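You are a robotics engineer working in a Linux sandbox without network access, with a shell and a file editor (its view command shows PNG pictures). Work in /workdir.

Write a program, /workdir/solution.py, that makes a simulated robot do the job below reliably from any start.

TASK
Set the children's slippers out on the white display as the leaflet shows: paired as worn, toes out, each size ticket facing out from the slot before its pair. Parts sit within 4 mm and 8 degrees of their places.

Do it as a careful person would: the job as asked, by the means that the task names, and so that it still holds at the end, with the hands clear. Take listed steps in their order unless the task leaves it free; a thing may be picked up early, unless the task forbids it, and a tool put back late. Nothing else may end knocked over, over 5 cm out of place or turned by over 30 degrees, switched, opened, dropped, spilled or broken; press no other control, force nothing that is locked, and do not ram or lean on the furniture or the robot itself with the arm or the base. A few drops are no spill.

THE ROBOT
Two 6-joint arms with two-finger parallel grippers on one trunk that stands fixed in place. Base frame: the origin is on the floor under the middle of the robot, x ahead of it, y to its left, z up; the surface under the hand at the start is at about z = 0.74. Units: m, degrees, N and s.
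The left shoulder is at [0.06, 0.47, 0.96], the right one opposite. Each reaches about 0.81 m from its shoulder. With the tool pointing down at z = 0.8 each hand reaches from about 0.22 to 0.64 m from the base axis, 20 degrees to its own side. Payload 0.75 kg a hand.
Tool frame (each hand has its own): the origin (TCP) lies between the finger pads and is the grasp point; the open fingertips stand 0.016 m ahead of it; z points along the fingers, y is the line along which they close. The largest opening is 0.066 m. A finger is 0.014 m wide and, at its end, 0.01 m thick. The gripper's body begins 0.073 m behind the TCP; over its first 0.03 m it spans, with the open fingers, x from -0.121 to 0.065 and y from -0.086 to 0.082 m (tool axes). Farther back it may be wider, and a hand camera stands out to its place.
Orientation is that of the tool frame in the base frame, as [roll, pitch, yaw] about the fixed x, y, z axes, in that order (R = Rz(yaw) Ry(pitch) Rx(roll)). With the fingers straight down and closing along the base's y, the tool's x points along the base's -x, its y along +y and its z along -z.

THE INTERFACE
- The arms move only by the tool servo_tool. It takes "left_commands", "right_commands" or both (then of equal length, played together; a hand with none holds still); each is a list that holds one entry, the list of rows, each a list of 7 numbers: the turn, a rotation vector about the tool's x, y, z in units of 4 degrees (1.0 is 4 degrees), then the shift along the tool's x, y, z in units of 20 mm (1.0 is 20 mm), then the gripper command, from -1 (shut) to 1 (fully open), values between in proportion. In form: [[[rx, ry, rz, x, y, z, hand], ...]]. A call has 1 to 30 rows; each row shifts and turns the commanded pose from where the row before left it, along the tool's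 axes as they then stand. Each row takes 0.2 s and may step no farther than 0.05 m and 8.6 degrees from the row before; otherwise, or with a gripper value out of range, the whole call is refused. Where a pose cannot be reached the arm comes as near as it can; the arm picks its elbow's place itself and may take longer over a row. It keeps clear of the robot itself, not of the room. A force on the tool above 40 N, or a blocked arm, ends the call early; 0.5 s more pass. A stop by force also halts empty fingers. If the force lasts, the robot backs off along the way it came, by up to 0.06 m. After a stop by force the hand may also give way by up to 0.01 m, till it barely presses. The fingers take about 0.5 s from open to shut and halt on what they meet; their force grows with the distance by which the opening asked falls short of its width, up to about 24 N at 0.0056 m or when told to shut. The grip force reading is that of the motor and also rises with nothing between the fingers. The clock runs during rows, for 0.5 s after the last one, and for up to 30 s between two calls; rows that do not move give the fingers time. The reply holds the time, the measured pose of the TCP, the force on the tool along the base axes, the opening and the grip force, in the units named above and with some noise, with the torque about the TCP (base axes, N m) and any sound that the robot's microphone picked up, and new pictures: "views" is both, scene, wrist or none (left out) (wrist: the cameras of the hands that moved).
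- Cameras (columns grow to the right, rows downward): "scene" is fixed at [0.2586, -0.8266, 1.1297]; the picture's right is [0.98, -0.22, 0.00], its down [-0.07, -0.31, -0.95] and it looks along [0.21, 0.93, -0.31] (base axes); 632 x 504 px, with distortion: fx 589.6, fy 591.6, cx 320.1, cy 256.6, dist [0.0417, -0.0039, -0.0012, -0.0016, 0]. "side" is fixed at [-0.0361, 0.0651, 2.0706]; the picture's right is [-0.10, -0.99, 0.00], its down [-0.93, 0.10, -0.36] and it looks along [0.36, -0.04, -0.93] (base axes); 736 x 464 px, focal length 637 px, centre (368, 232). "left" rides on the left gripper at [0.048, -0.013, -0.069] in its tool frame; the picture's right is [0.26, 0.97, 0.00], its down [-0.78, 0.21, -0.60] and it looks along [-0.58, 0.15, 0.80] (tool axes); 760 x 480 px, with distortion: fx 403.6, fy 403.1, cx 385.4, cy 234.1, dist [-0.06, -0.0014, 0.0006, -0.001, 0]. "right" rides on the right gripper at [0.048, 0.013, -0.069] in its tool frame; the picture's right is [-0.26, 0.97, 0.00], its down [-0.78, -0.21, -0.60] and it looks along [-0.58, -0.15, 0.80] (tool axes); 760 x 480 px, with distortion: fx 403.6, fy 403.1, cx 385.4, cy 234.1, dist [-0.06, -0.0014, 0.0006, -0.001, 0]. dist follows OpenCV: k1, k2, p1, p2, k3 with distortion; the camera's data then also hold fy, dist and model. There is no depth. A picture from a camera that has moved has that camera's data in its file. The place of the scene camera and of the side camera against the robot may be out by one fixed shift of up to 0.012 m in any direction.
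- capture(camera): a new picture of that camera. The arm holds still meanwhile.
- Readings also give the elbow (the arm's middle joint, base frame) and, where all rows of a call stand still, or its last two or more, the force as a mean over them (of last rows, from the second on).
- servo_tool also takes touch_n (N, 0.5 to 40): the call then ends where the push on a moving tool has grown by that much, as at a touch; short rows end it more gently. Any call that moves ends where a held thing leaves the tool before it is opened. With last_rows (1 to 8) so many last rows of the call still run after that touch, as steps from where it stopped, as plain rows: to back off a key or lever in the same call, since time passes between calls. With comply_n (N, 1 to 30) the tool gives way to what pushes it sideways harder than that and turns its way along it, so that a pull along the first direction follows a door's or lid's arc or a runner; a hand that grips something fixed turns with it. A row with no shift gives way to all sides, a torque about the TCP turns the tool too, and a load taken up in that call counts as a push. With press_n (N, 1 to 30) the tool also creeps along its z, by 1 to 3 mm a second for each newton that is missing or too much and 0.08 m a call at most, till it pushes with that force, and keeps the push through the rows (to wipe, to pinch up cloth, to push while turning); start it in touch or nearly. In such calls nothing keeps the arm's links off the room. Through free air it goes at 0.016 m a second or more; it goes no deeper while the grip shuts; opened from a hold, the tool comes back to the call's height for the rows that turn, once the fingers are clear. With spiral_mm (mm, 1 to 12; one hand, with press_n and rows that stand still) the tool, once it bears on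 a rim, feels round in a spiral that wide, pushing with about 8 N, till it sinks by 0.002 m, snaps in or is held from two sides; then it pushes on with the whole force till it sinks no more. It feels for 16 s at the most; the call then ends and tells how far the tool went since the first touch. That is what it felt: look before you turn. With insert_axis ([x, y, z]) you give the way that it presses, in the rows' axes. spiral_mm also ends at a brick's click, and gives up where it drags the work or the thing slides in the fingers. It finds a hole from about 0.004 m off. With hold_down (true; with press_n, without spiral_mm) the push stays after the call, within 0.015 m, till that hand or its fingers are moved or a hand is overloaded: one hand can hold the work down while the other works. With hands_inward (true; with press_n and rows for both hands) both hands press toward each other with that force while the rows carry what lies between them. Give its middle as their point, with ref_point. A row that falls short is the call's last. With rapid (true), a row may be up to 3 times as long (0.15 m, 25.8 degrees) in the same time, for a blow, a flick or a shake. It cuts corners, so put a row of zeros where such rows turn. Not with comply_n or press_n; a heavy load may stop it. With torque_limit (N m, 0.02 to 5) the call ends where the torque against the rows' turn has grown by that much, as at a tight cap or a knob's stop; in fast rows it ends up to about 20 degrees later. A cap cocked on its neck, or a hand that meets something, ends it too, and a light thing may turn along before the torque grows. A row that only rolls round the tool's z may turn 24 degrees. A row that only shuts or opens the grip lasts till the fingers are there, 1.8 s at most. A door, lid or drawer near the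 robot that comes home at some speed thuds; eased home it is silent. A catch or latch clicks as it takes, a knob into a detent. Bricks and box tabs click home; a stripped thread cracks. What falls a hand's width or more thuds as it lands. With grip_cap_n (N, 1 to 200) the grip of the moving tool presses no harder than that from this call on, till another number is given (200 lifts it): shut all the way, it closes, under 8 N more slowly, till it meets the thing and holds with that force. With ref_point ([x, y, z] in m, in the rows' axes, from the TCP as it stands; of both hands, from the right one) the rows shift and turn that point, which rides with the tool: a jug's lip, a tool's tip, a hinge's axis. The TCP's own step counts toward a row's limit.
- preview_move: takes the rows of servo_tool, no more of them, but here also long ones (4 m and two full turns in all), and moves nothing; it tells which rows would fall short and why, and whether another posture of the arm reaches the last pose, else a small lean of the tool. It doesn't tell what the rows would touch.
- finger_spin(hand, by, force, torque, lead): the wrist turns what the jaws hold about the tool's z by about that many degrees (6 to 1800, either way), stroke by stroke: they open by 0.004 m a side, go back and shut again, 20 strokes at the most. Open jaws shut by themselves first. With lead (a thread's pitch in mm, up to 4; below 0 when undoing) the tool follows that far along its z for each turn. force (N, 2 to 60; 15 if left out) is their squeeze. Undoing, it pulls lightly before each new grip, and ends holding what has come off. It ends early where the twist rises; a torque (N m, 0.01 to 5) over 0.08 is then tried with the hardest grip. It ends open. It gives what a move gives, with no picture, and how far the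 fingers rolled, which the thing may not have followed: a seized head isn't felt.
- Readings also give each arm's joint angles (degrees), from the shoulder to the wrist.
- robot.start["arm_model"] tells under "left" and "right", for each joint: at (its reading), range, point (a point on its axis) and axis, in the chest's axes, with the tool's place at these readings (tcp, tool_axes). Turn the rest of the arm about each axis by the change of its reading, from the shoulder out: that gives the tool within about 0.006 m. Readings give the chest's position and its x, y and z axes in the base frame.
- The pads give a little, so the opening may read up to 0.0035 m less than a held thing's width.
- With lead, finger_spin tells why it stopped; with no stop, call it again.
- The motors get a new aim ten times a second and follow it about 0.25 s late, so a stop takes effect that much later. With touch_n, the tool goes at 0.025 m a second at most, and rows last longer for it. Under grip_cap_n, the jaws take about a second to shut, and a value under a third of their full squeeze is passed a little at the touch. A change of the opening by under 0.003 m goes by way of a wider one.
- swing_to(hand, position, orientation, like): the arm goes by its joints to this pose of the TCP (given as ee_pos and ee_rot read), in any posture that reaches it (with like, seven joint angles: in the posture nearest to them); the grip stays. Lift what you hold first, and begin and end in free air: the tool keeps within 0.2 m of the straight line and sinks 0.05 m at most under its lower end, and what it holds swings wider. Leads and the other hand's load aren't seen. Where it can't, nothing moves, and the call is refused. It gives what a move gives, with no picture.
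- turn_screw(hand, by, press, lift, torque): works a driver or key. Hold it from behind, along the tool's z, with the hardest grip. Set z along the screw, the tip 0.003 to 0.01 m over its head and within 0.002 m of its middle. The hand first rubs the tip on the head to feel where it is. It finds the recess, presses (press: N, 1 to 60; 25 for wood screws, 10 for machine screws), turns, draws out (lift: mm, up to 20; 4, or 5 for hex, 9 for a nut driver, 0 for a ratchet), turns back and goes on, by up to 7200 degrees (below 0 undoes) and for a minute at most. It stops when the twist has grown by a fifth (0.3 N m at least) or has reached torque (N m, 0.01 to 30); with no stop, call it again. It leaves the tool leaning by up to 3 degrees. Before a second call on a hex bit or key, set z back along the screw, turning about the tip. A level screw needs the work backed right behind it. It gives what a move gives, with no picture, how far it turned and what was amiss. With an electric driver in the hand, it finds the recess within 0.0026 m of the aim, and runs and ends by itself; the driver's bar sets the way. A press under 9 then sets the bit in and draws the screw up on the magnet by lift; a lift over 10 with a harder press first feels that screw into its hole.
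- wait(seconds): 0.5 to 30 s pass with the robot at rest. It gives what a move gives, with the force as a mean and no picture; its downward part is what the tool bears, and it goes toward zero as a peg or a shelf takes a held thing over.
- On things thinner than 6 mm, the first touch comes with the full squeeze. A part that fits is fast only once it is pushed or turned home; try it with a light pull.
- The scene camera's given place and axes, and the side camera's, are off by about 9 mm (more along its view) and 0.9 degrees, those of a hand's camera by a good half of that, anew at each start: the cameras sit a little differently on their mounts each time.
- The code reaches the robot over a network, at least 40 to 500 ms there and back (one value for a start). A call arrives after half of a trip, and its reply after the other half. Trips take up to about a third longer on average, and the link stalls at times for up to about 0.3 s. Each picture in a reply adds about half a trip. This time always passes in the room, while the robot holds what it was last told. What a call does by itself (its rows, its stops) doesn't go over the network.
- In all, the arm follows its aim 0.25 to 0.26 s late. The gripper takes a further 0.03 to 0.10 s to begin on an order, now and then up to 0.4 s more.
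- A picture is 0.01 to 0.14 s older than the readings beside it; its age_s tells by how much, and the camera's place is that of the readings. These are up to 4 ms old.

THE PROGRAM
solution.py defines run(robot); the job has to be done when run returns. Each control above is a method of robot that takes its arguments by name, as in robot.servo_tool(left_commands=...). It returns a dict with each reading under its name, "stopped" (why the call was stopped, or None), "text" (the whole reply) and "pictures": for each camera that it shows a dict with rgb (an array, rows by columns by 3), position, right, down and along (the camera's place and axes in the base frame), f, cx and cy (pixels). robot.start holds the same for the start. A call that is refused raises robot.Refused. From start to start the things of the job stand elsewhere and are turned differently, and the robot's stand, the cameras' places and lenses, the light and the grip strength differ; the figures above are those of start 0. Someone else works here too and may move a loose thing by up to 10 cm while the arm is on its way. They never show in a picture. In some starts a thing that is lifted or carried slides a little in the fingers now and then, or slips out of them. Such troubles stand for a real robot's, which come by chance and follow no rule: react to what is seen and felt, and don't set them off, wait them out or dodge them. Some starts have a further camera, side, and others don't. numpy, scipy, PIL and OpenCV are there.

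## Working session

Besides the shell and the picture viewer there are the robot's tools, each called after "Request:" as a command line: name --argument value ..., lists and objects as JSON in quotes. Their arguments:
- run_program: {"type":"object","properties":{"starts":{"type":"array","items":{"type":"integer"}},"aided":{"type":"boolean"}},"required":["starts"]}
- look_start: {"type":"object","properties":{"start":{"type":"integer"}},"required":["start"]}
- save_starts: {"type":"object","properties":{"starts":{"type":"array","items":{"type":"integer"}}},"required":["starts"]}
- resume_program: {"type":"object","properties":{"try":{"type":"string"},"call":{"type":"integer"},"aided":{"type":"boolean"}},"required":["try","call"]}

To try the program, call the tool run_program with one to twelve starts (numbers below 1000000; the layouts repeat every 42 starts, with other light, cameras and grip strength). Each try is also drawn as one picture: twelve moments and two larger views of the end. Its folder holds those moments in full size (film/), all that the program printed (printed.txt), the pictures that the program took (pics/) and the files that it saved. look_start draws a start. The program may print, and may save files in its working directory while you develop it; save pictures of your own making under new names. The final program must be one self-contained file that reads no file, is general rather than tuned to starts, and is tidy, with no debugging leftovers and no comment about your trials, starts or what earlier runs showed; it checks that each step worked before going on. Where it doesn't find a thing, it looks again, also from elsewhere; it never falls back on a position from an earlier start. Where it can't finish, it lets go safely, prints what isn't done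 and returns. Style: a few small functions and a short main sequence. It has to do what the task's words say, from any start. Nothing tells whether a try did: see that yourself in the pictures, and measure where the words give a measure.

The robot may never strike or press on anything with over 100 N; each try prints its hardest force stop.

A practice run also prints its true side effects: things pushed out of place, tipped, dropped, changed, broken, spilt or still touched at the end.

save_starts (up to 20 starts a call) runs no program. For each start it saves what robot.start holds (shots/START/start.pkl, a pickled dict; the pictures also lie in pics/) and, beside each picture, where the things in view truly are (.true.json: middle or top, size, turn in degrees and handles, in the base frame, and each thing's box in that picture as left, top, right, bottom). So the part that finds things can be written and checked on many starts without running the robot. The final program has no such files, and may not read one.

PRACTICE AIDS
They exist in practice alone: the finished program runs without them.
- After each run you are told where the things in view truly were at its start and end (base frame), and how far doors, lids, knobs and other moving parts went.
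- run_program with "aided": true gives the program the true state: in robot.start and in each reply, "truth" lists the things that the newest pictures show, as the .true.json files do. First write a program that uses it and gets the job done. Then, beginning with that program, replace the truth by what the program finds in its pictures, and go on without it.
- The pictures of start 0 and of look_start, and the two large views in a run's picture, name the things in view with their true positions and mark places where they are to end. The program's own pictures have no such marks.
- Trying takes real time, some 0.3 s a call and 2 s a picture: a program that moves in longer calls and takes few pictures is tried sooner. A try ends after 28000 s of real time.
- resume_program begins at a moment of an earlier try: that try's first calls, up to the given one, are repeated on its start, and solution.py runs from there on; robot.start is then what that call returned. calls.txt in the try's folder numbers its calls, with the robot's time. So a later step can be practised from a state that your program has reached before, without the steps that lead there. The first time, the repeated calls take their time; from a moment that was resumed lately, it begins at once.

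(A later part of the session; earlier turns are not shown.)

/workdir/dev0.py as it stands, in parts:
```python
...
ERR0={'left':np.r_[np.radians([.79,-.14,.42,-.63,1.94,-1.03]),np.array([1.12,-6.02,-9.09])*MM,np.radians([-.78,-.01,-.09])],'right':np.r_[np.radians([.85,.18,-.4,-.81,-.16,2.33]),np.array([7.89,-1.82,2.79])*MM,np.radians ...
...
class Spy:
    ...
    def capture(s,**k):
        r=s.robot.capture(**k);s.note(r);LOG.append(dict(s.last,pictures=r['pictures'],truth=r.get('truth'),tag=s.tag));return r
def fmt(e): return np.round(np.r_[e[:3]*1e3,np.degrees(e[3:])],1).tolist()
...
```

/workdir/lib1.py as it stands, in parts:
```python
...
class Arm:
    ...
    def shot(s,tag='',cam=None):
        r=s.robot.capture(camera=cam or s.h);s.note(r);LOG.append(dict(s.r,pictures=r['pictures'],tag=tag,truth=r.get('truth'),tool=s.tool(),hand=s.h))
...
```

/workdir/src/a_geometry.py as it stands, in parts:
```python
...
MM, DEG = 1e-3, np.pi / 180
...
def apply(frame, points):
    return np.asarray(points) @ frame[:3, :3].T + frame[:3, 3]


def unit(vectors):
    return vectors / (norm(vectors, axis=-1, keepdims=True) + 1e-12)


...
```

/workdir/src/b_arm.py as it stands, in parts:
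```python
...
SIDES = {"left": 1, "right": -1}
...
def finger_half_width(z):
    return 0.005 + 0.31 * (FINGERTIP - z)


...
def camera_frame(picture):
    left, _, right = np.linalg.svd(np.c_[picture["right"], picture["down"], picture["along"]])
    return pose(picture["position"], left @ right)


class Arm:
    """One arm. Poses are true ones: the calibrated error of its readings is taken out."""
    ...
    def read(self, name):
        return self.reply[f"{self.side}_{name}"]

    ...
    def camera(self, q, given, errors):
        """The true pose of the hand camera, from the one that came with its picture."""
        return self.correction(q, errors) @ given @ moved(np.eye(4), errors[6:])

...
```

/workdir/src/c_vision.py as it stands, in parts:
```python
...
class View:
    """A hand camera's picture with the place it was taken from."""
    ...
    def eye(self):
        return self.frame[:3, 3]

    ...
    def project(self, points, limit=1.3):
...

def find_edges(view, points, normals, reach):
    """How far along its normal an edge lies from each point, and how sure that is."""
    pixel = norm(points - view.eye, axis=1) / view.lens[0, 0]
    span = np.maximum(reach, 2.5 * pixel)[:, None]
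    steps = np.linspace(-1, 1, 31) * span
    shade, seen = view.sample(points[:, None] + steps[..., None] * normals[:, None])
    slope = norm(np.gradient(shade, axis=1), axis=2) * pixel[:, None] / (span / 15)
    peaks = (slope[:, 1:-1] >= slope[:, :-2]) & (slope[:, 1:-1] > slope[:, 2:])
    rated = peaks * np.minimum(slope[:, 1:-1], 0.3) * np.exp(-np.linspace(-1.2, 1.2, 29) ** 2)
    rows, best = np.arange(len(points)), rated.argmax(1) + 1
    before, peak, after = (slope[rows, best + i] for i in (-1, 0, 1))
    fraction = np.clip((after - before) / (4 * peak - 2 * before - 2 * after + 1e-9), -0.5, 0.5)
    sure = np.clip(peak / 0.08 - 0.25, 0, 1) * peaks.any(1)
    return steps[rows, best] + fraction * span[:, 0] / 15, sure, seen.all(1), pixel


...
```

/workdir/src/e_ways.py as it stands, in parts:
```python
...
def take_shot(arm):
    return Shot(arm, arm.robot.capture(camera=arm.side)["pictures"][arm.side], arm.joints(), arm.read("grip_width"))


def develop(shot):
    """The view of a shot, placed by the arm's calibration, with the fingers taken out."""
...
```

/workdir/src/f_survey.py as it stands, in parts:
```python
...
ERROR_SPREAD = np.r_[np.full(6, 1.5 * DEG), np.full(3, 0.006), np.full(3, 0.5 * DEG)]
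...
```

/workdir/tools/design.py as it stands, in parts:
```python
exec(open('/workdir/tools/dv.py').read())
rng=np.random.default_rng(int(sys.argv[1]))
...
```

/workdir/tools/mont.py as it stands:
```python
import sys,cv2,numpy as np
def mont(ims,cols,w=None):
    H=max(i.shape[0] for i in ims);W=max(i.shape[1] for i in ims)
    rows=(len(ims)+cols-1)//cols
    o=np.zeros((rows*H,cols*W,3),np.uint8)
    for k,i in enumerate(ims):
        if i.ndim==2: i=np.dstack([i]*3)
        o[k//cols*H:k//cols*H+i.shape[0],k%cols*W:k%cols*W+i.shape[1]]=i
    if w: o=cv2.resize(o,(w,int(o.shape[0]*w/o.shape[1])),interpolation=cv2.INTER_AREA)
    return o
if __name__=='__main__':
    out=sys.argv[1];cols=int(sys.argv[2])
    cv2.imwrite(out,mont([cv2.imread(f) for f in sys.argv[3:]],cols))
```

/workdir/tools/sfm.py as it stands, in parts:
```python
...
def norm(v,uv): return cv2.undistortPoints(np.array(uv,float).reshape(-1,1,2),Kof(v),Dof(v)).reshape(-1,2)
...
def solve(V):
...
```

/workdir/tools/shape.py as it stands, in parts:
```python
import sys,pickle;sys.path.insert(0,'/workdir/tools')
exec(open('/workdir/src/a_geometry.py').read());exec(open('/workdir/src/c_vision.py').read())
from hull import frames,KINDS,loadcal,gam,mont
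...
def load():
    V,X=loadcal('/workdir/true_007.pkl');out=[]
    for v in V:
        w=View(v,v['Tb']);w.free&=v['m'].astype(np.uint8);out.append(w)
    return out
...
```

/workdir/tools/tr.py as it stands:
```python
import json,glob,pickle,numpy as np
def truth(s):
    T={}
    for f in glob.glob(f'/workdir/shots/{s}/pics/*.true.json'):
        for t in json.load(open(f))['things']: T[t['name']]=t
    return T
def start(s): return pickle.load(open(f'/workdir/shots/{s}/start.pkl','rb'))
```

Request:
run_program --starts '[7,40,3,36]' --aided true

```text
start 7: the program ran to its end; ended at 179 s after 86 calls; force stops 0; side effects: none; picture: runs/017_start7/film.png
truly, at the start (base frame, m): small right-foot pink mule middle [0.431, 0.302, 0.765], turned -96.0 degrees; small left-foot pink mule middle [0.428, 0.011, 0.765], turned 95.0 degrees; pink size ticket middle [0.645, -0.292, 0.767], turned -101.0 degrees; small right-foot purple rabbit slipper middle [0.426, -0.182, 0.768], turned 84.0 degrees; small left-foot purple rabbit slipper middle [0.429, 0.109, 0.768], turned -87.0 degrees; purple size ticket middle [0.574, -0.277, 0.767], turned -101.0 degrees; small right-foot black cat slipper middle [0.427, -0.086, 0.769], turned -94.0 degrees; small left-foot black cat slipper middle [0.419, 0.391, 0.77], turned 88.0 degrees; black size ticket middle [0.68, -0.299, 0.767], turned -101.0 degrees; small right-foot grey bear slipper middle [0.43, 0.206, 0.773], turned 87.0 degrees; small left-foot grey bear slipper middle [0.425, -0.279, 0.773], turned -89.0 degrees; grey size ticket middle [0.61, -0.284, 0.767], turned -101.0 degrees; long carton tray middle [0.428, 0.06, 0.753], turned -91.0 degrees; red-dot baby slipper middle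 [0.41, 0.525, 0.756], turned -87.0 degrees; ticket holder middle [0.627, -0.288, 0.75], turned -101.0 degrees; pink gift box right inner wall middle [0.453, 0.609, 0.741], turned to 0.0 degrees (shut 90.0, open 0.0)
truly, at the end (base frame, m): small right-foot pink mule middle [0.431, 0.302, 0.765], turned -96.0 degrees; small left-foot pink mule middle [0.428, 0.011, 0.765], turned 95.0 degrees; pink size ticket middle [0.645, -0.292, 0.767], turned -101.0 degrees; small right-foot purple rabbit slipper middle [0.426, -0.182, 0.768], turned 84.0 degrees; small left-foot purple rabbit slipper middle [0.429, 0.109, 0.768], turned -87.0 degrees; purple size ticket middle [0.574, -0.277, 0.767], turned -101.0 degrees; small right-foot black cat slipper middle [0.427, -0.086, 0.769], turned -94.0 degrees; small left-foot black cat slipper middle [0.419, 0.391, 0.77], turned 88.0 degrees; black size ticket middle [0.68, -0.299, 0.767], turned -101.0 degrees; small right-foot grey bear slipper middle [0.43, 0.206, 0.773], turned 87.0 degrees; small left-foot grey bear slipper middle [0.425, -0.279, 0.773], turned -89.0 degrees; grey size ticket middle [0.61, -0.284, 0.767], turned -101.0 degrees; red-dot baby slipper middle [0.41, 0.525, 0.756], turned -87.0 degrees; green scent jar middle [0.45, -0.59, 0.77], turned -91.0 degrees; yellow scent wick middle [0.46, -0.5, 0.762], turned 90.0 degrees; pink gift box right outer wall middle [0.453, 0.676, 0.741], turned to 0.0 degrees (shut 90.0, open 0.0)
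truly, parts that move: pink gift box right inner wall turns from 90 (shut) to 0 (open) degrees: 0 at the start, 0 to 0 on the way, 0 at the end; pink gift box right front ear turns from 90 (shut) to 0 (open) degrees: -0 at the start, -0 to -0 on the way, -0 at the end; pink gift box right wall top turns from 90 (shut) to 0 (open) degrees: 0 at the start, 0 to 0 on the way, 0 at the end; pink gift box right back ear turns from 90 (shut) to 0 (open) degrees: 0 at the start, 0 to 0 on the way, 0 at the end; pink gift box right outer wall turns from 90 (shut) to 0 (open) degrees: 0 at the start, 0 to 0 on the way, 0 at the end; pink gift box front wall turns from 90 (shut) to 0 (open) degrees: 0 at the start, 0 to 0 on the way, 0 at the end
wall 1797849194.1905918 145.89245700836182 179.2

start 40: the program ran to its end; ended at 180 s after 86 calls; force stops 0; side effects: none; picture: runs/017_start40/film.png
truly, at the start (base frame, m): small right-foot pink mule middle [0.376, 0.335, 0.765], turned -92.0 degrees; small left-foot pink mule middle [0.39, 0.044, 0.765], turned 99.0 degrees; pink size ticket middle [0.679, -0.251, 0.767], turned -112.0 degrees; small right-foot purple rabbit slipper middle [0.398, -0.149, 0.768], turned 88.0 degrees; small left-foot purple rabbit slipper middle [0.385, 0.141, 0.768], turned -83.0 degrees; purple size ticket middle [0.612, -0.225, 0.767], turned -112.0 degrees; small right-foot black cat slipper middle [0.394, -0.053, 0.769], turned -90.0 degrees; small left-foot black cat slipper middle [0.372, 0.432, 0.77], turned 97.0 degrees; black size ticket middle [0.712, -0.265, 0.767], turned -112.0 degrees; small right-foot grey bear slipper middle [0.381, 0.238, 0.773], turned 91.0 degrees; small left-foot grey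 bear slipper middle [0.403, -0.246, 0.773], turned -85.0 degrees; grey size ticket middle [0.646, -0.238, 0.767], turned -112.0 degrees; green scent jar middle [0.4, -0.54, 0.77], turned -91.0 degrees; tester base middle [0.48, -0.72, 0.754], turned -90.0 degrees; yellow scent jar middle [0.495, -0.54, 0.77], turned -80.0 degrees; long carton tray middle [0.387, 0.093, 0.753], turned -87.0 degrees
truly, at the end (base frame, m): small right-foot pink mule middle [0.376, 0.335, 0.765], turned -92.0 degrees; small left-foot pink mule middle [0.39, 0.044, 0.765], turned 99.0 degrees; pink size ticket middle [0.679, -0.251, 0.767], turned -112.0 degrees; small right-foot purple rabbit slipper middle [0.398, -0.149, 0.768], turned 88.0 degrees; small left-foot purple rabbit slipper middle [0.385, 0.141, 0.768], turned -83.0 degrees; purple size ticket middle [0.612, -0.225, 0.767], turned -112.0 degrees; small right-foot black cat slipper middle [0.394, -0.053, 0.769], turned -90.0 degrees; small left-foot black cat slipper middle [0.372, 0.432, 0.77], turned 97.0 degrees; black size ticket middle [0.712, -0.265, 0.767], turned -112.0 degrees; small right-foot grey bear slipper middle [0.381, 0.238, 0.773], turned 91.0 degrees; small left-foot grey bear slipper middle [0.403, -0.246, 0.773], turned -85.0 degrees; grey size ticket middle [0.646, -0.238, 0.767], turned -112.0 degrees; red-dot baby slipper middle [0.36, 0.575, 0.756], turned -87.0 degrees; green scent jar middle [0.4, -0.54, 0.77], turned -91.0 degrees; yellow scent wick middle [0.41, -0.45, 0.762], turned 90.0 degrees; pink gift box right inner wall middle [0.403, 0.659, 0.741], turned to 0.0 degrees (shut 90.0, open 0.0)
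truly, parts that move: pink gift box right inner wall turns from 90 (shut) to 0 (open) degrees: 0 at the start, 0 to 0 on the way, 0 at the end; pink gift box right wall top turns from 90 (shut) to 0 (open) degrees: 0 at the start, 0 to 0 on the way, 0 at the end
wall 1797849195.5985415 143.240065574646 179.8

start 3: the program ran to its end; ended at 183 s after 86 calls; force stops 0; side effects: none; picture: runs/017_start3/film.png
truly, at the start (base frame, m): small right-foot pink mule middle [0.381, 0.241, 0.765], turned -94.0 degrees; small left-foot pink mule middle [0.388, -0.05, 0.765], turned 97.0 degrees; pink size ticket middle [0.696, -0.362, 0.767], turned -99.0 degrees; small right-foot purple rabbit slipper middle [0.393, -0.243, 0.768], turned 86.0 degrees; small left-foot purple rabbit slipper middle [0.386, 0.048, 0.768], turned -85.0 degrees; purple size ticket middle [0.625, -0.351, 0.767], turned -99.0 degrees; small right-foot black cat slipper middle [0.39, -0.147, 0.769], turned -92.0 degrees; small left-foot black cat slipper middle [0.379, 0.338, 0.77], turned 95.0 degrees; black size ticket middle [0.732, -0.367, 0.767], turned -99.0 degrees; small right-foot grey bear slipper middle [0.384, 0.145, 0.773], turned 89.0 degrees; small left-foot grey bear slipper middle [0.395, -0.34, 0.773], turned -87.0 degrees; grey size ticket middle [0.66, -0.357, 0.767], turned -99.0 degrees; tester base middle [0.48, -0.82, 0.754], turned -90.0 degrees; green scent jar middle [0.4, -0.64, 0.77], turned -91.0 degrees; yellow scent jar middle [0.495, -0.64, 0.77], turned -80.0 degrees; long carton tray middle [0.387, -0.001, 0.753], turned -89.0 degrees
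truly, at the end (base frame, m): small right-foot pink mule middle [0.381, 0.241, 0.765], turned -94.0 degrees; small left-foot pink mule middle [0.388, -0.05, 0.765], turned 97.0 degrees; pink size ticket middle [0.696, -0.362, 0.767], turned -99.0 degrees; small right-foot purple rabbit slipper middle [0.393, -0.243, 0.768], turned 86.0 degrees; small left-foot purple rabbit slipper middle [0.386, 0.048, 0.768], turned -85.0 degrees; purple size ticket middle [0.625, -0.351, 0.767], turned -99.0 degrees; small right-foot black cat slipper middle [0.39, -0.147, 0.769], turned -92.0 degrees; small left-foot black cat slipper middle [0.379, 0.338, 0.77], turned 95.0 degrees; black size ticket middle [0.732, -0.367, 0.767], turned -99.0 degrees; small right-foot grey bear slipper middle [0.384, 0.145, 0.773], turned 89.0 degrees; small left-foot grey bear slipper middle [0.395, -0.34, 0.773], turned -87.0 degrees; grey size ticket middle [0.66, -0.357, 0.767], turned -99.0 degrees; red-dot baby slipper middle [0.36, 0.475, 0.756], turned -87.0 degrees; yellow scent wick middle [0.41, -0.55, 0.762], turned 90.0 degrees; pink gift box right front ear middle [0.312, 0.633, 0.741], turned to -0.0 degrees (shut 90.0, open 0.0); green scent jar middle [0.4, -0.64, 0.77], turned -91.0 degrees
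truly, parts that move: pink gift box right front ear turns from 90 (shut) to 0 (open) degrees: -0 at the start, -0 to -0 on the way, -0 at the end; pink gift box right inner wall turns from 90 (shut) to 0 (open) degrees: 0 at the start, 0 to 0 on the way, 0 at the end; pink gift box right wall top turns from 90 (shut) to 0 (open) degrees: 0 at the start, 0 to 0 on the way, 0 at the end; pink gift box right back ear turns from 90 (shut) to 0 (open) degrees: 0 at the start, 0 to 0 on the way, 0 at the end; pink gift box right lid wing turns from 90 (shut) to 0 (open) degrees: 0 at the start, 0 to 0 on the way, 0 at the end; pink gift box right outer wall turns from 90 (shut) to 0 (open) degrees: 0 at the start, 0 to 0 on the way, 0 at the end
wall 1797849194.7295015 147.45288014411926 183.0

start 36: the program ran to its end; ended at 185 s after 86 calls; force stops 0; side effects: none; picture: runs/017_start36/film.png
truly, at the start (base frame, m): small right-foot pink mule middle [0.441, 0.249, 0.765], turned -97.0 degrees; small left-foot pink mule middle [0.452, -0.037, 0.765], turned 98.0 degrees; pink size ticket middle [0.732, -0.343, 0.767], turned -95.0 degrees; small right-foot purple rabbit slipper middle [0.426, -0.236, 0.768], turned 83.0 degrees; small left-foot purple rabbit slipper middle [0.435, 0.055, 0.768], turned -88.0 degrees; purple size ticket middle [0.661, -0.337, 0.767], turned -95.0 degrees; small right-foot black cat slipper middle [0.429, -0.139, 0.769], turned -95.0 degrees; small left-foot black cat slipper middle [0.444, 0.346, 0.77], turned 92.0 degrees; black size ticket middle [0.768, -0.346, 0.767], turned -95.0 degrees; small right-foot grey bear slipper middle [0.438, 0.152, 0.773], turned 86.0 degrees; small left-foot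 grey bear slipper middle [0.423, -0.333, 0.773], turned -90.0 degrees; grey size ticket middle [0.697, -0.34, 0.767], turned -95.0 degrees; green scent jar middle [0.45, -0.64, 0.77], turned -91.0 degrees; tester base middle [0.53, -0.82, 0.754], turned -90.0 degrees; yellow scent jar middle [0.545, -0.64, 0.77], turned -80.0 degrees; yellow scent wick middle [0.46, -0.55, 0.762], turned 90.0 degrees
truly, at the end (base frame, m): small right-foot pink mule middle [0.441, 0.249, 0.765], turned -97.0 degrees; small left-foot pink mule middle [0.452, -0.037, 0.765], turned 98.0 degrees; pink size ticket middle [0.732, -0.343, 0.767], turned -95.0 degrees; small right-foot purple rabbit slipper middle [0.426, -0.236, 0.768], turned 83.0 degrees; small left-foot purple rabbit slipper middle [0.435, 0.055, 0.768], turned -88.0 degrees; purple size ticket middle [0.661, -0.337, 0.767], turned -95.0 degrees; small right-foot black cat slipper middle [0.429, -0.139, 0.769], turned -95.0 degrees; small left-foot black cat slipper middle [0.444, 0.346, 0.77], turned 92.0 degrees; black size ticket middle [0.768, -0.346, 0.767], turned -95.0 degrees; small right-foot grey bear slipper middle [0.438, 0.152, 0.773], turned 86.0 degrees; small left-foot grey bear slipper middle [0.423, -0.333, 0.773], turned -90.0 degrees; grey size ticket middle [0.697, -0.34, 0.767], turned -95.0 degrees; red-dot baby slipper middle [0.41, 0.475, 0.756], turned -87.0 degrees; pink gift box right front ear middle [0.362, 0.633, 0.741], turned to -0.0 degrees (shut 90.0, open 0.0); yellow scent wick middle [0.46, -0.55, 0.762], turned 90.0 degrees; green scent jar middle [0.45, -0.64, 0.77], turned -91.0 degrees
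truly, parts that move: pink gift box right front ear turns from 90 (shut) to 0 (open) degrees: -0 at the start, -0 to -0 on the way, -0 at the end; pink gift box right inner wall turns from 90 (shut) to 0 (open) degrees: 0 at the start, 0 to 0 on the way, 0 at the end; pink gift box right wall top turns from 90 (shut) to 0 (open) degrees: 0 at the start, 0 to 0 on the way, 0 at the end; pink gift box right outer wall turns from 90 (shut) to 0 (open) degrees: 0 at the start, 0 to 0 on the way, 0 at the end; pink gift box right back ear turns from 90 (shut) to 0 (open) degrees: 0 at the start, 0 to 0 on the way, 0 at the end
wall 1797849196.8896756 149.3697853088379 185.2
```

```bash
cd /workdir
cat >> src/f_survey.py <<'E'


def features(view):
    grey = (255 * (view.rgb.mean(2) / 255) ** 0.7).astype(np.uint8)
    spots, marks = cv2.SIFT_create(1200, contrastThreshold=0.015).detectAndCompute(grey, view.free)
    if len(spots) < 20:
        return np.zeros((0, 2)), np.zeros((0, 128))
    return view.slopes(np.array([spot.pt for spot in spots]) - 0.25), np.sqrt(marks / marks.sum(1, keepdims=True))


def common_spots(first, second, most=60):
    """Directions, in each of two cameras, of spots that both see."""
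    (slopes, marks), (other_slopes, other_marks) = first, second
    if min(len(slopes), len(other_slopes)) == 0:
        return np.zeros((0, 2, 3))
    likeness = marks @ other_marks.T
    best, (runner_up, winner) = likeness.argmax(1), np.partition(likeness, -2, axis=1)[:, -2:].T
    clear = (1 - winner < 0.64 * (1 - runner_up)) & (likeness.argmax(0)[best] == np.arange(len(best)))
    pairs = np.stack([slopes, other_slopes[best]], 1)[clear & (norm(slopes - other_slopes[best], axis=1) > 0.02)]
    if len(pairs) < 14:
        return np.zeros((0, 2, 3))
    _, agreed = cv2.findEssentialMat(pairs[:, 0].copy(), pairs[:, 1].copy(), np.eye(3), cv2.RANSAC, 0.999, 0.003)
    if agreed is None or agreed.sum() < 12:
        return np.zeros((0, 2, 3))
    pairs = np.random.default_rng(0).permutation(pairs[agreed.ravel() > 0])[:most]
    return unit(np.dstack([pairs, np.ones((len(pairs), 2))]))


def calibrate(arms, shots):
    """Finds the errors of both arms that make the rays to each common spot meet."""
    found, index, rays = [features(develop(shot)) for shot in shots], [], []
    for i, j in itertools.combinations(range(len(shots)), 2):
        rays.append(common_spots(found[i], found[j]))
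        index += [(i, j)] * len(rays[-1])
    index, rays, given = np.array(index), np.vstack(rays), [camera_frame(shot.picture) for shot in shots]

    def misses(errors):
        errors = dict(zip(arms, errors.reshape(2, -1) * ERROR_SPREAD))
        frames = np.array([shot.arm.camera(shot.joints, frame, errors[shot.arm]) for shot, frame in zip(shots, given)])
        one, other = np.einsum("nkij,nkj->kni", frames[index, :3, :3], rays)
        base = frames[index[:, 1], :3, 3] - frames[index[:, 0], :3, 3]
        planes = np.cross(base, one), np.cross(base, other)
        return np.sum(planes[0] * other, 1) / norm(np.hstack(planes), axis=1)

    errors = np.zeros(24)
    for scale in np.geomspace(0.05, 0.002, 14):
        miss = misses(errors)
        slopes = np.array([misses(errors + 1e-4 * step) - miss for step in np.eye(24)]) / 1e-4
        weighted = slopes / (scale ** 2 + miss ** 2) / 10
        errors -= np.linalg.solve(weighted @ slopes.T + np.eye(24), weighted @ miss + errors)
    for arm, found in zip(arms, errors.reshape(2, -1)):
        arm.errors = found * ERROR_SPREAD
    return np.median(np.abs(misses(errors)))
E
cat > tools/dv.py <<'E'
import sys,glob,pickle,time,os;sys.path.insert(0,'/workdir/tools')
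for f in sorted(glob.glob('/workdir/src/[a-y]_*.py')): exec(compile(open(f).read(),f,'exec'))
exec(open('/workdir/dev0.py').read())
from mont import mont
from tr import truth,start
def gam(im,g=.65): return (255*(im/255.)**g).astype(np.uint8)
def log(run): return pickle.load(open(glob.glob(f'/workdir/runs/{run}*/log.pkl')[0],'rb'))
class Fake:
    def __init__(s,st): s.start=st
    def capture(s,camera): return s.r
def shots_of(L,st=None):
    R=Fake(L[0] if st is None else start(st));A={h:Arm(R,h) for h in SIDES};out=[]
    for r in L:
        h=next(iter(r['pictures']))
        if h not in A or r['tag']=='start': continue
        a=A[h];a.reply=R.r=r;out.append(take_shot(a));out[-1].picture['r']=r
    return list(A.values()),out
def dev(s):
    v=develop(s);v.r=s.picture['r'];v.tag=v.r['tag'];v.side=s.arm.side;v.shot=s;return v
def replay(L,st=0,errors=ERR0):
    A,S=shots_of(L,st)
    for a in A: a.errors=errors[a.side]
    return [dev(s) for s in S]
def loadrun(run):
    L=log(run);A,S=shots_of(L);f=glob.glob(f'/workdir/runs/{run}*/')[0]+'err.pkl'
    if not os.path.exists(f): calibrate(A,S[:26]);pickle.dump([a.errors for a in A],open(f,'wb'))
    for a,e in zip(A,pickle.load(open(f,'rb'))): a.errors=e
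    T={}
    for r in L[:27]:
        for t in r.get('truth') or []: T[t['name']]=t
    return A,[dev(s) for s in S],T
def dots(im,v,P,c=(0,255,255),s=1,o=(0,0)):
    for u in v.project(P): cv2.circle(im,tuple(int(x) for x in np.round((u-o+.5)*s-.5)),0,c,-1)
def bgr(v): return gam(v.rgb[...,::-1]).copy()
def out(ims,cols,w=1520,name='a'): cv2.imwrite(f'/workdir/v/{name}.png',mont(ims,cols,w))
np.set_printoptions(precision=2,suppress=True,linewidth=160)
E
python3 - <<'E'
exec(open('/workdir/tools/dv.py').read())
U=np.r_[np.full(6,DEG),np.full(3,MM),np.full(3,DEG)]
for s in (7,40,3,36):
    A,S=shots_of(log(f'017_start{s}'));t=time.time();m=calibrate(A,S);print(s,'miss px',m*403,time.time()-t)
    for a in A: print(a.errors/U)
V=[dev(s) for s in S]
ims=[]
for v in V:
    im=bgr(v);im[cv2.Canny(v.free*255,50,100)>0]=(0,255,255);ims.append(im)
out(ims,5,1900)
E
```

```text
7 miss px 0.3443357293346028 49.908955812454224
[-0.46 -0.24  0.29  1.69 -0.43 -1.31 -1.61  7.78 -0.83 -0.54  0.4   0.15]
[ 1.44  0.36 -0.22 -3.63 -0.72 -4.15  2.13 -1.05  7.36 -0.26  0.42 -0.27]
40 miss px 0.2913172816296856 54.74755549430847
[-0.41 -0.09  0.01 -0.88 -2.57 -2.6  -1.03  1.25 10.8  -0.65  0.3  -0.12]
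[ 0.54  0.17  0.15 -3.63  0.08  0.34 -4.16 -1.21 -3.78  0.21  0.    0.07]
3 miss px 0.42172472781777837 63.53760623931885
[ 0.52  0.22 -0.3  -2.52 -0.8   0.9   4.62 -0.3  -7.4  -0.42  0.34  0.35]
[-1.42 -0.04  0.31  2.16  0.48 -0.74 -0.34  4.17 10.01  0.43 -0.11 -0.21]
36 miss px 0.42172472781777837 61.781670331954956
[ 0.52  0.22 -0.3  -2.52 -0.8   0.9   4.62 -0.3  -7.4  -0.42  0.34  0.35]
[-1.42 -0.04  0.31  2.16  0.48 -0.74 -0.34  4.17 10.01  0.43 -0.11 -0.21]
```

View /workdir/v/a.png

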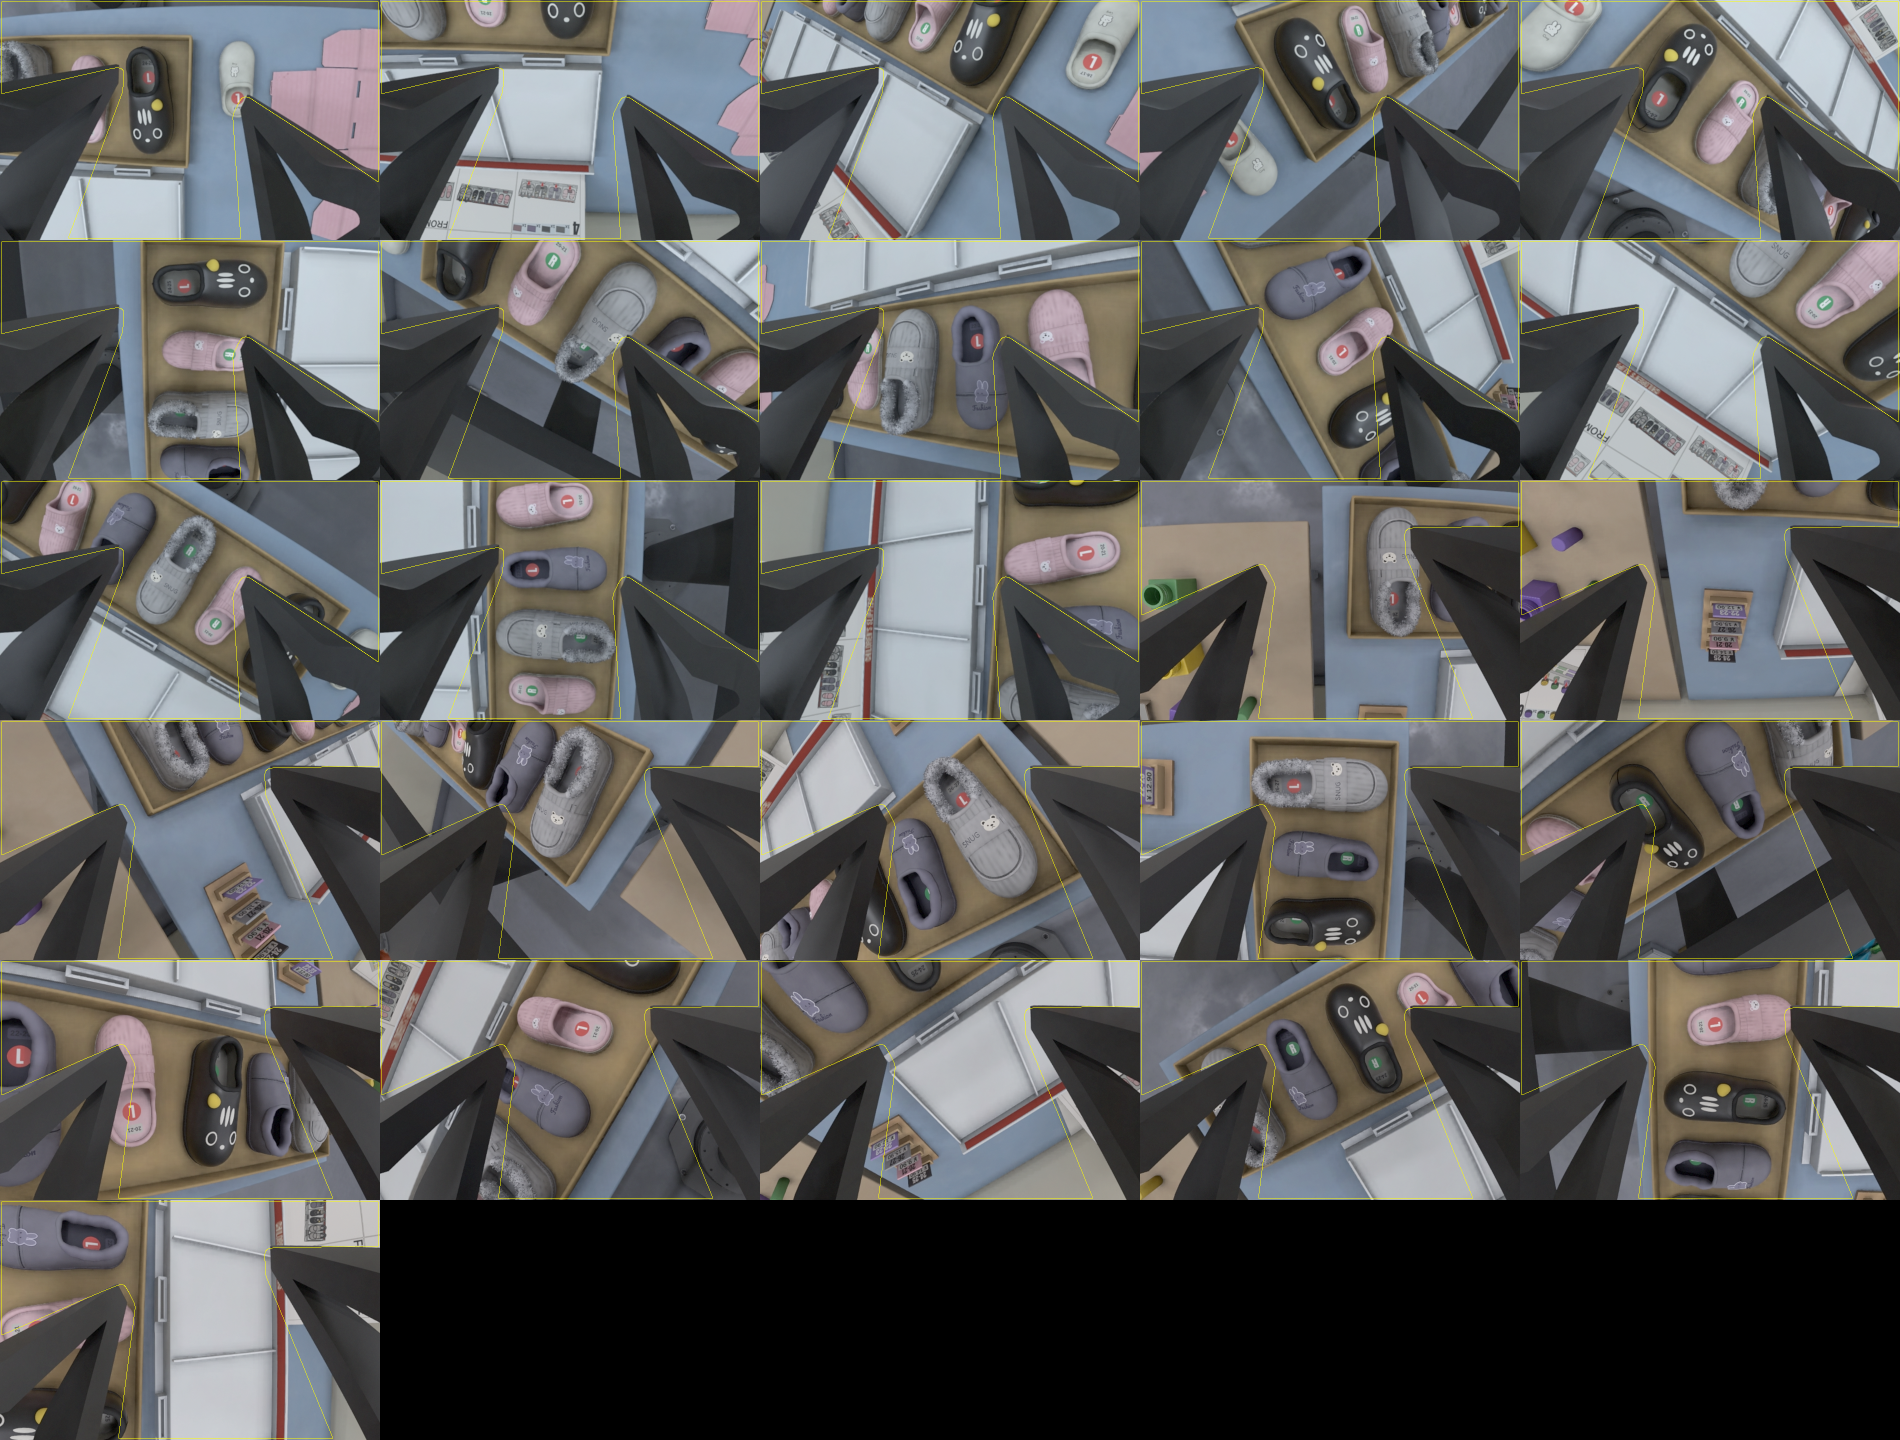

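```bash
cd /workdir; sed -i "s#glob.glob(f'/workdir/runs/{run}\*/log.pkl')\[0\]#rdir(run)+'log.pkl'#; s#glob.glob(f'/workdir/runs/{run}\*/')\[0\]#rdir(run)#" tools/dv.py; echo "def rdir(run): return sorted(glob.glob(f'/workdir/runs/{run}*/'),key=len)[0]
U=np.r_[np.full(6,DEG),np.full(3,MM),np.full(3,DEG)]
R17=['017_start7','017_start40','017_start3','017_start36']" >> tools/dv.py
python3 - <<'E'
exec(open('/workdir/tools/dv.py').read())
import cProfile,pstats
cProfile.run("loadrun('017_start3')",'/tmp/p');pstats.Stats('/tmp/p').sort_stats('tottime').print_stats(6)
ims=[]
for run in R17:
    A,V,T=loadrun(run)
    for a in A:
        print(a.errors/U)
        W=[v for v in V if v.side==a.side];m=np.percentile([v.rgb.mean(2) for v in W],80,axis=0)
        im=gam(np.dstack([m]*3),.5).copy();v=W[0]
        for P in ([[x,y,z] for x in (-5,5) for y in (-33,33) for z in [16]],[[x,y,z] for z in np.arange(-40,16,4) for x in (-finger_half_width(z*MM)/MM,finger_half_width(z*MM)/MM) for y in (-33,33)]):
            for u in v.project(apply(v.tool,np.array(P)*MM),3): cv2.circle(im,tuple(int(x) for x in u),2,(0,255,255),-1)
        ims.append(im)
out(ims,2,1520)
E
```

```text
Mon Dec 21 10:41:59 2026    /tmp/p

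         1101492 function calls (1101466 primitive calls) in 58.444 seconds

   Ordered by: internal time
   List reduced from 289 to 6 due to restriction <6>

   ncalls  tottime  percall  cumtime  percall filename:lineno(function)
      290   49.203    0.170   49.203    0.170 {findEssentialMat}
       26    3.779    0.145    3.779    0.145 {method 'detectAndCompute' of 'cv2.Feature2D' objects}
   110760    0.615    0.000    1.001    0.000 /workdir/src/a_geometry.py:31(turn)
      325    0.485    0.001   50.771    0.156 /workdir/src/f_survey.py:37(common_spots)
      326    0.458    0.001    0.458    0.001 {method 'partition' of 'numpy.ndarray' objects}
    18460    0.420    0.000    1.532    0.000 /workdir/src/b_arm.py:49(forward)


[-0.46 -0.24  0.29  1.69 -0.43 -1.31 -1.61  7.78 -0.83 -0.54  0.4   0.15]
[ 1.44  0.36 -0.22 -3.63 -0.72 -4.15  2.13 -1.05  7.36 -0.26  0.42 -0.27]
[-0.41 -0.09  0.01 -0.88 -2.57 -2.6  -1.03  1.25 10.8  -0.65  0.3  -0.12]
[ 0.54  0.17  0.15 -3.63  0.08  0.34 -4.16 -1.21 -3.78  0.21  0.    0.07]
[ 0.36  0.19 -0.26 -1.82 -0.51 -0.48  2.52  1.98 -3.34 -0.46 -0.27 -0.29]
[ -1.03   0.06   0.52   1.73  -0.04  -0.63  -3.12   2.77 -19.33   0.18  -0.12  -0.21]
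[ 0.52  0.22 -0.3  -2.52 -0.8   0.9   4.62 -0.3  -7.4  -0.42  0.34  0.35]
[-1.42 -0.04  0.31  2.16  0.48 -0.74 -0.34  4.17 10.01  0.43 -0.11 -0.21]
```

View /workdir/v/a.png

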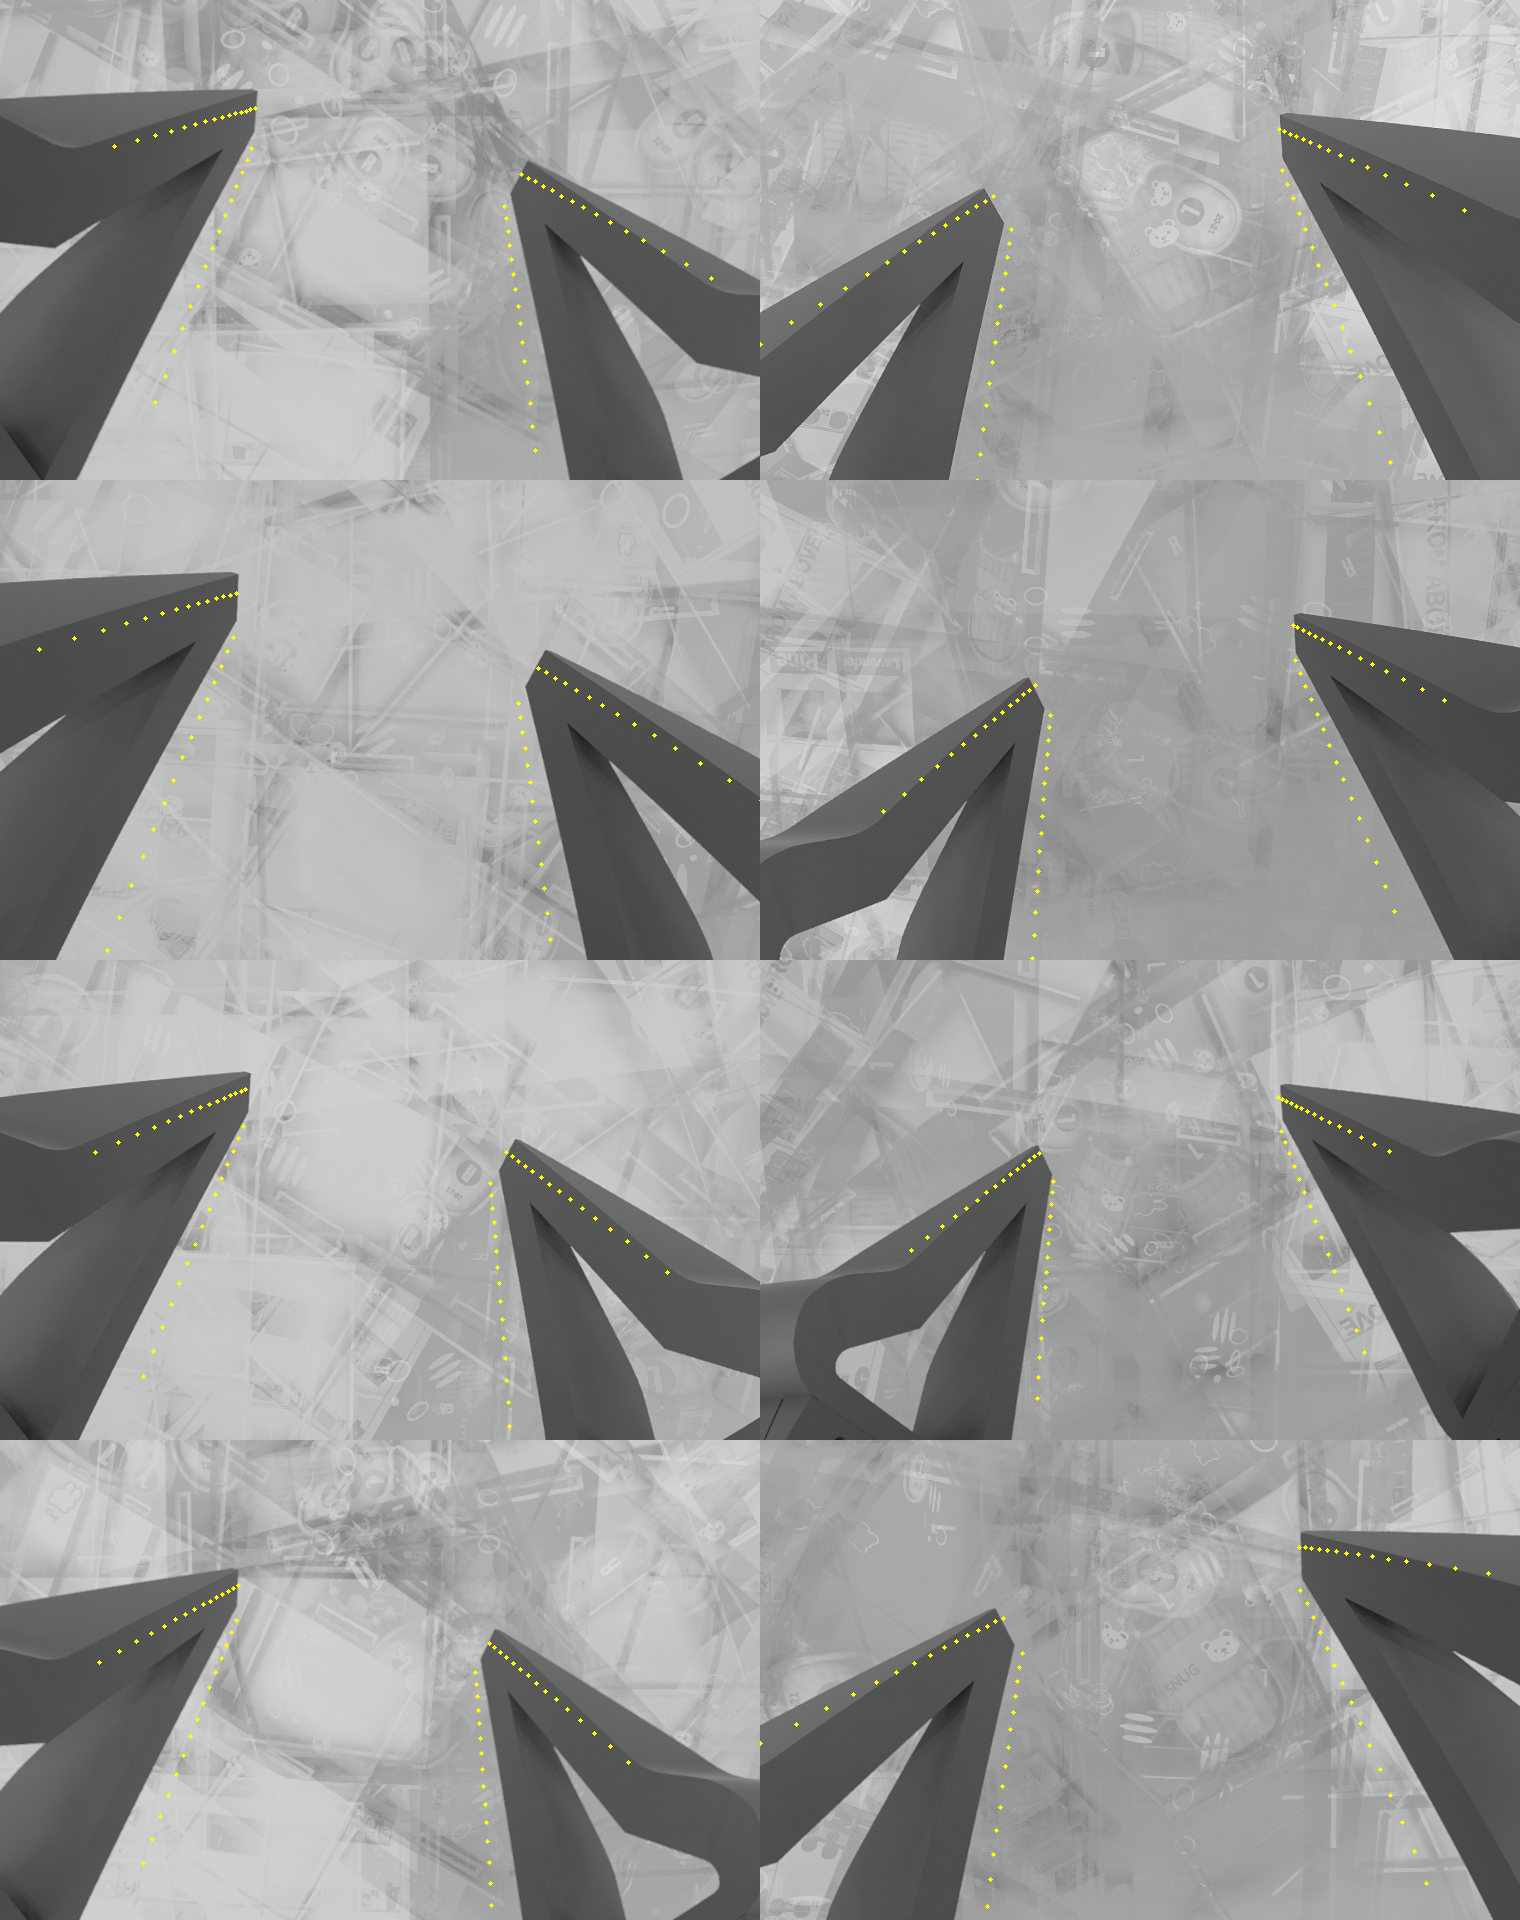

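```bash
cd /workdir; cat > /tmp/f.py <<'E'
exec(open('/workdir/tools/dv.py').read())
from scipy.optimize import least_squares
C=[]
for run in R17:
    A,V,T=loadrun(run)
    for a in A:
        W=[v for v in V if v.side==a.side];m=np.percentile([v.rgb for v in W],80,axis=0)
        v=View(dict(W[0].shot.picture,rgb=m),inv(W[0].tool)@W[0].frame);v.w=W[0].shot.opening;C.append(v)
print([c.w for c in C])
def lines(p):
    xa,xb,zt,y0,sa,t,sb,sy=p;P=[];D=[]
    for s in (1,-1):
        for d in np.arange(2,40,2): P.append([xa-sa*d,s*y0,zt-d]);D.append([-sa,0,-1])
        for f in np.linspace(.2,.8,10): P.append([xa+(xb-xa)*f,s*y0,zt]);D.append([1,0,0])
        for d in np.arange(2,30,2): P.append([xb+sb*d,s*(y0+t+sy*d),zt-d]);D.append([sb,s*sy,-1])
    return np.array(P)*MM,np.array(D,float)
p=np.array([-1.5,8.5,16,33,.27,2,.35,.38]);p0=p.copy()
for reach in (3,2,2,1,1,.6):
    O=[]
    for v in C:
        P,D=lines(p);N=unit(np.cross(D,P-v.eye));o,sure,seen,px=find_edges(v,P,N,reach*MM);O.append((P+o[:,None]*N,N,sure*seen))
    f=lambda q:np.r_[np.concatenate([np.sum((lines(q)[0]-Q)*N,1)*w for Q,N,w in O])/MM,(q-p0)*[.01,.01,.01,.01,.1,1,.1,.1]]
    r=least_squares(f,p,loss='soft_l1',f_scale=.3);p=r.x;print(p,np.sqrt(np.mean(r.fun**2)))
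for v,(Q,N,w) in zip(C,O):
    e=np.sum((Q-lines(p)[0])*N,1)/MM;J=N*w[:,None];print(np.linalg.lstsq(J,e*w,rcond=None)[0])
E
python3 /tmp/f.py
```

```text
[0.0659, 0.0659, 0.066, 0.0657, 0.0657, 0.066, 0.066, 0.0662]
[-2.5   6.96 18.86 34.12  0.18  2.02  0.28  0.21] 0.6225792440248826
[-2.5   7.1  18.71 34.06  0.19  2.1   0.24  0.36] 0.5475886514655045
[-2.51  7.07 18.75 34.07  0.19  2.08  0.22  0.42] 0.556648065240663
[-2.49  6.92 19.11 34.13  0.19  2.03  0.19  0.5 ] 0.4111445248198196
[-2.46  6.88 19.13 34.13  0.19  2.1   0.18  0.54] 0.3942501737332704
[-2.48  6.89 19.11 34.11  0.19  2.13  0.18  0.54] 0.26138391971953673
[0.14 0.   0.41]
[-0.2   0.03 -0.22]
[0.15 0.05 0.47]
[-0.14 -0.12 -0.65]
[ 0.19  0.36 -0.16]
[-0.35  0.26  0.03]
[ 0.29 -0.07  0.06]
[-0.05  0.04 -0.02]
```

```bash
cd /workdir; sed -i 's/\[.01,.01,.01,.01,.1,1,.1,.1\]/[.01,.01,.01,.01,.1,1,1000,.1]/; s/2,.35,.38\]/2,.33,.38]/' /tmp/f.py; python3 /tmp/f.py | sed -n 7p
python3 - <<'E'
s=open('/workdir/src/f_survey.py').read()
a=s.index('def features');
s=s[:a]+'''def features(view):
    """Directions, in the camera's axes, of the distinct spots of a picture, and what they look like."""
    grey = (255 * (view.rgb.mean(2) / 255) ** 0.7).astype(np.uint8)
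    spots, marks = cv2.SIFT_create(1200, contrastThreshold=0.015).detectAndCompute(grey, None)
    slopes = view.slopes(np.array([spot.pt for spot in spots]) - 0.25)
    return unit(np.c_[slopes, np.ones(len(spots))]), np.sqrt(marks / marks.sum(1, keepdims=True))


def common_spots(views, found, most=80):
    """Pairs of directions toward spots that look alike in two views and lie at about the same place."""
    (rays, marks), (other_rays, other_marks) = found
    likeness = marks @ other_marks.T
    best, (runner_up, winner) = likeness.argmax(1), np.partition(likeness, -2, axis=1)[:, -2:].T
    pairs = np.stack([rays, other_rays[best]], 1)
    places = [view.on_level(pairs[:, k] @ view.frame[:3, :3].T, 0.78) for k, view in enumerate(views)]
    good = ((1 - winner < 0.64 * (1 - runner_up)) & (likeness.argmax(0)[best] == np.arange(len(best)))
            & (norm(rays - other_rays[best], axis=1) > 0.02) & (norm(places[0] - places[1], axis=1) < 0.09))
    return pairs[np.flatnonzero(good)[np.argsort(-winner[good])[:most * (good.sum() >= 8)]]]


def calibrate(arms, shots):
    """Sets the errors of both arms so that the rays to each common spot meet."""
    views, given = [develop(shot) for shot in shots], [camera_frame(shot.picture) for shot in shots]
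    found, index, rays = [features(view) for view in views], [], []
    for i, j in itertools.combinations(range(len(shots)), 2):
        rays.append(common_spots((views[i], views[j]), (found[i], found[j])))
        index += [(i, j)] * len(rays[-1])
    index, rays = np.array(index), np.vstack(rays)

'''+s[s.index('    def misses'):]
open('/workdir/src/f_survey.py','w').write(s)
s=open('/workdir/src/c_vision.py').read()
s=s.replace('''

def find_edges''','''
    def on_level(self, rays, z):
        return self.eye + rays * (z - self.eye[2]) / np.minimum(rays[:, 2:], -0.05)


def find_edges''')
open('/workdir/src/c_vision.py','w').write(s)
E
python3 - <<'E'
exec(open('/workdir/tools/dv.py').read())
for run in R17:
    B,_,_=loadrun(run);A,S=shots_of(log(run));t=time.time();m=calibrate(A,S);print(run,'miss px',m*403,time.time()-t)
    for a,b in zip(A,B): print((a.errors-b.errors)/U)
E
```

```text
[-2.48  5.94 19.31 34.14  0.19  3.81  0.33  0.15] 0.252283398666836
017_start7 miss px 0.30876146702017465 12.824476480484009
[ 0.01  0.16 -0.06  0.01  0.03 -0.01  0.04 -0.1   0.04 -0.03 -0.01 -0.  ]
[ 0.05  0.15 -0.06 -0.03 -0.01  0.03 -0.06  0.51  0.04  0.09  0.04  0.02]
017_start40 miss px 0.287805665556194 12.514140605926514
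[-0.04 -0.01  0.08  0.05 -0.07 -0.12 -0.37  0.75  0.13  0.18  0.01  0.02]
[-0.01  0.05 -0.02  0.01  0.   -0.01  0.03 -0.05 -0.1  -0.02 -0.01 -0.  ]
017_start3 miss px 0.35858960779498805 12.10959267616272
[-0.05  0.12 -0.04  0.01 -0.02 -0.06 -0.35  0.21  0.53  0.05  0.03  0.03]
[ 0.    0.13 -0.03 -0.01  0.01  0.01  0.01  0.6  -0.22  0.1   0.01  0.01]
017_start36 miss px 0.2825492778375416 10.016290426254272
[-0.   -0.06  0.02  0.01  0.01 -0.04 -0.33  0.36  0.    0.07  0.05  0.03]
[-0.02  0.04 -0.01  0.02 -0.02 -0.08 -0.62 -0.21 -0.01 -0.04  0.09  0.08]
```

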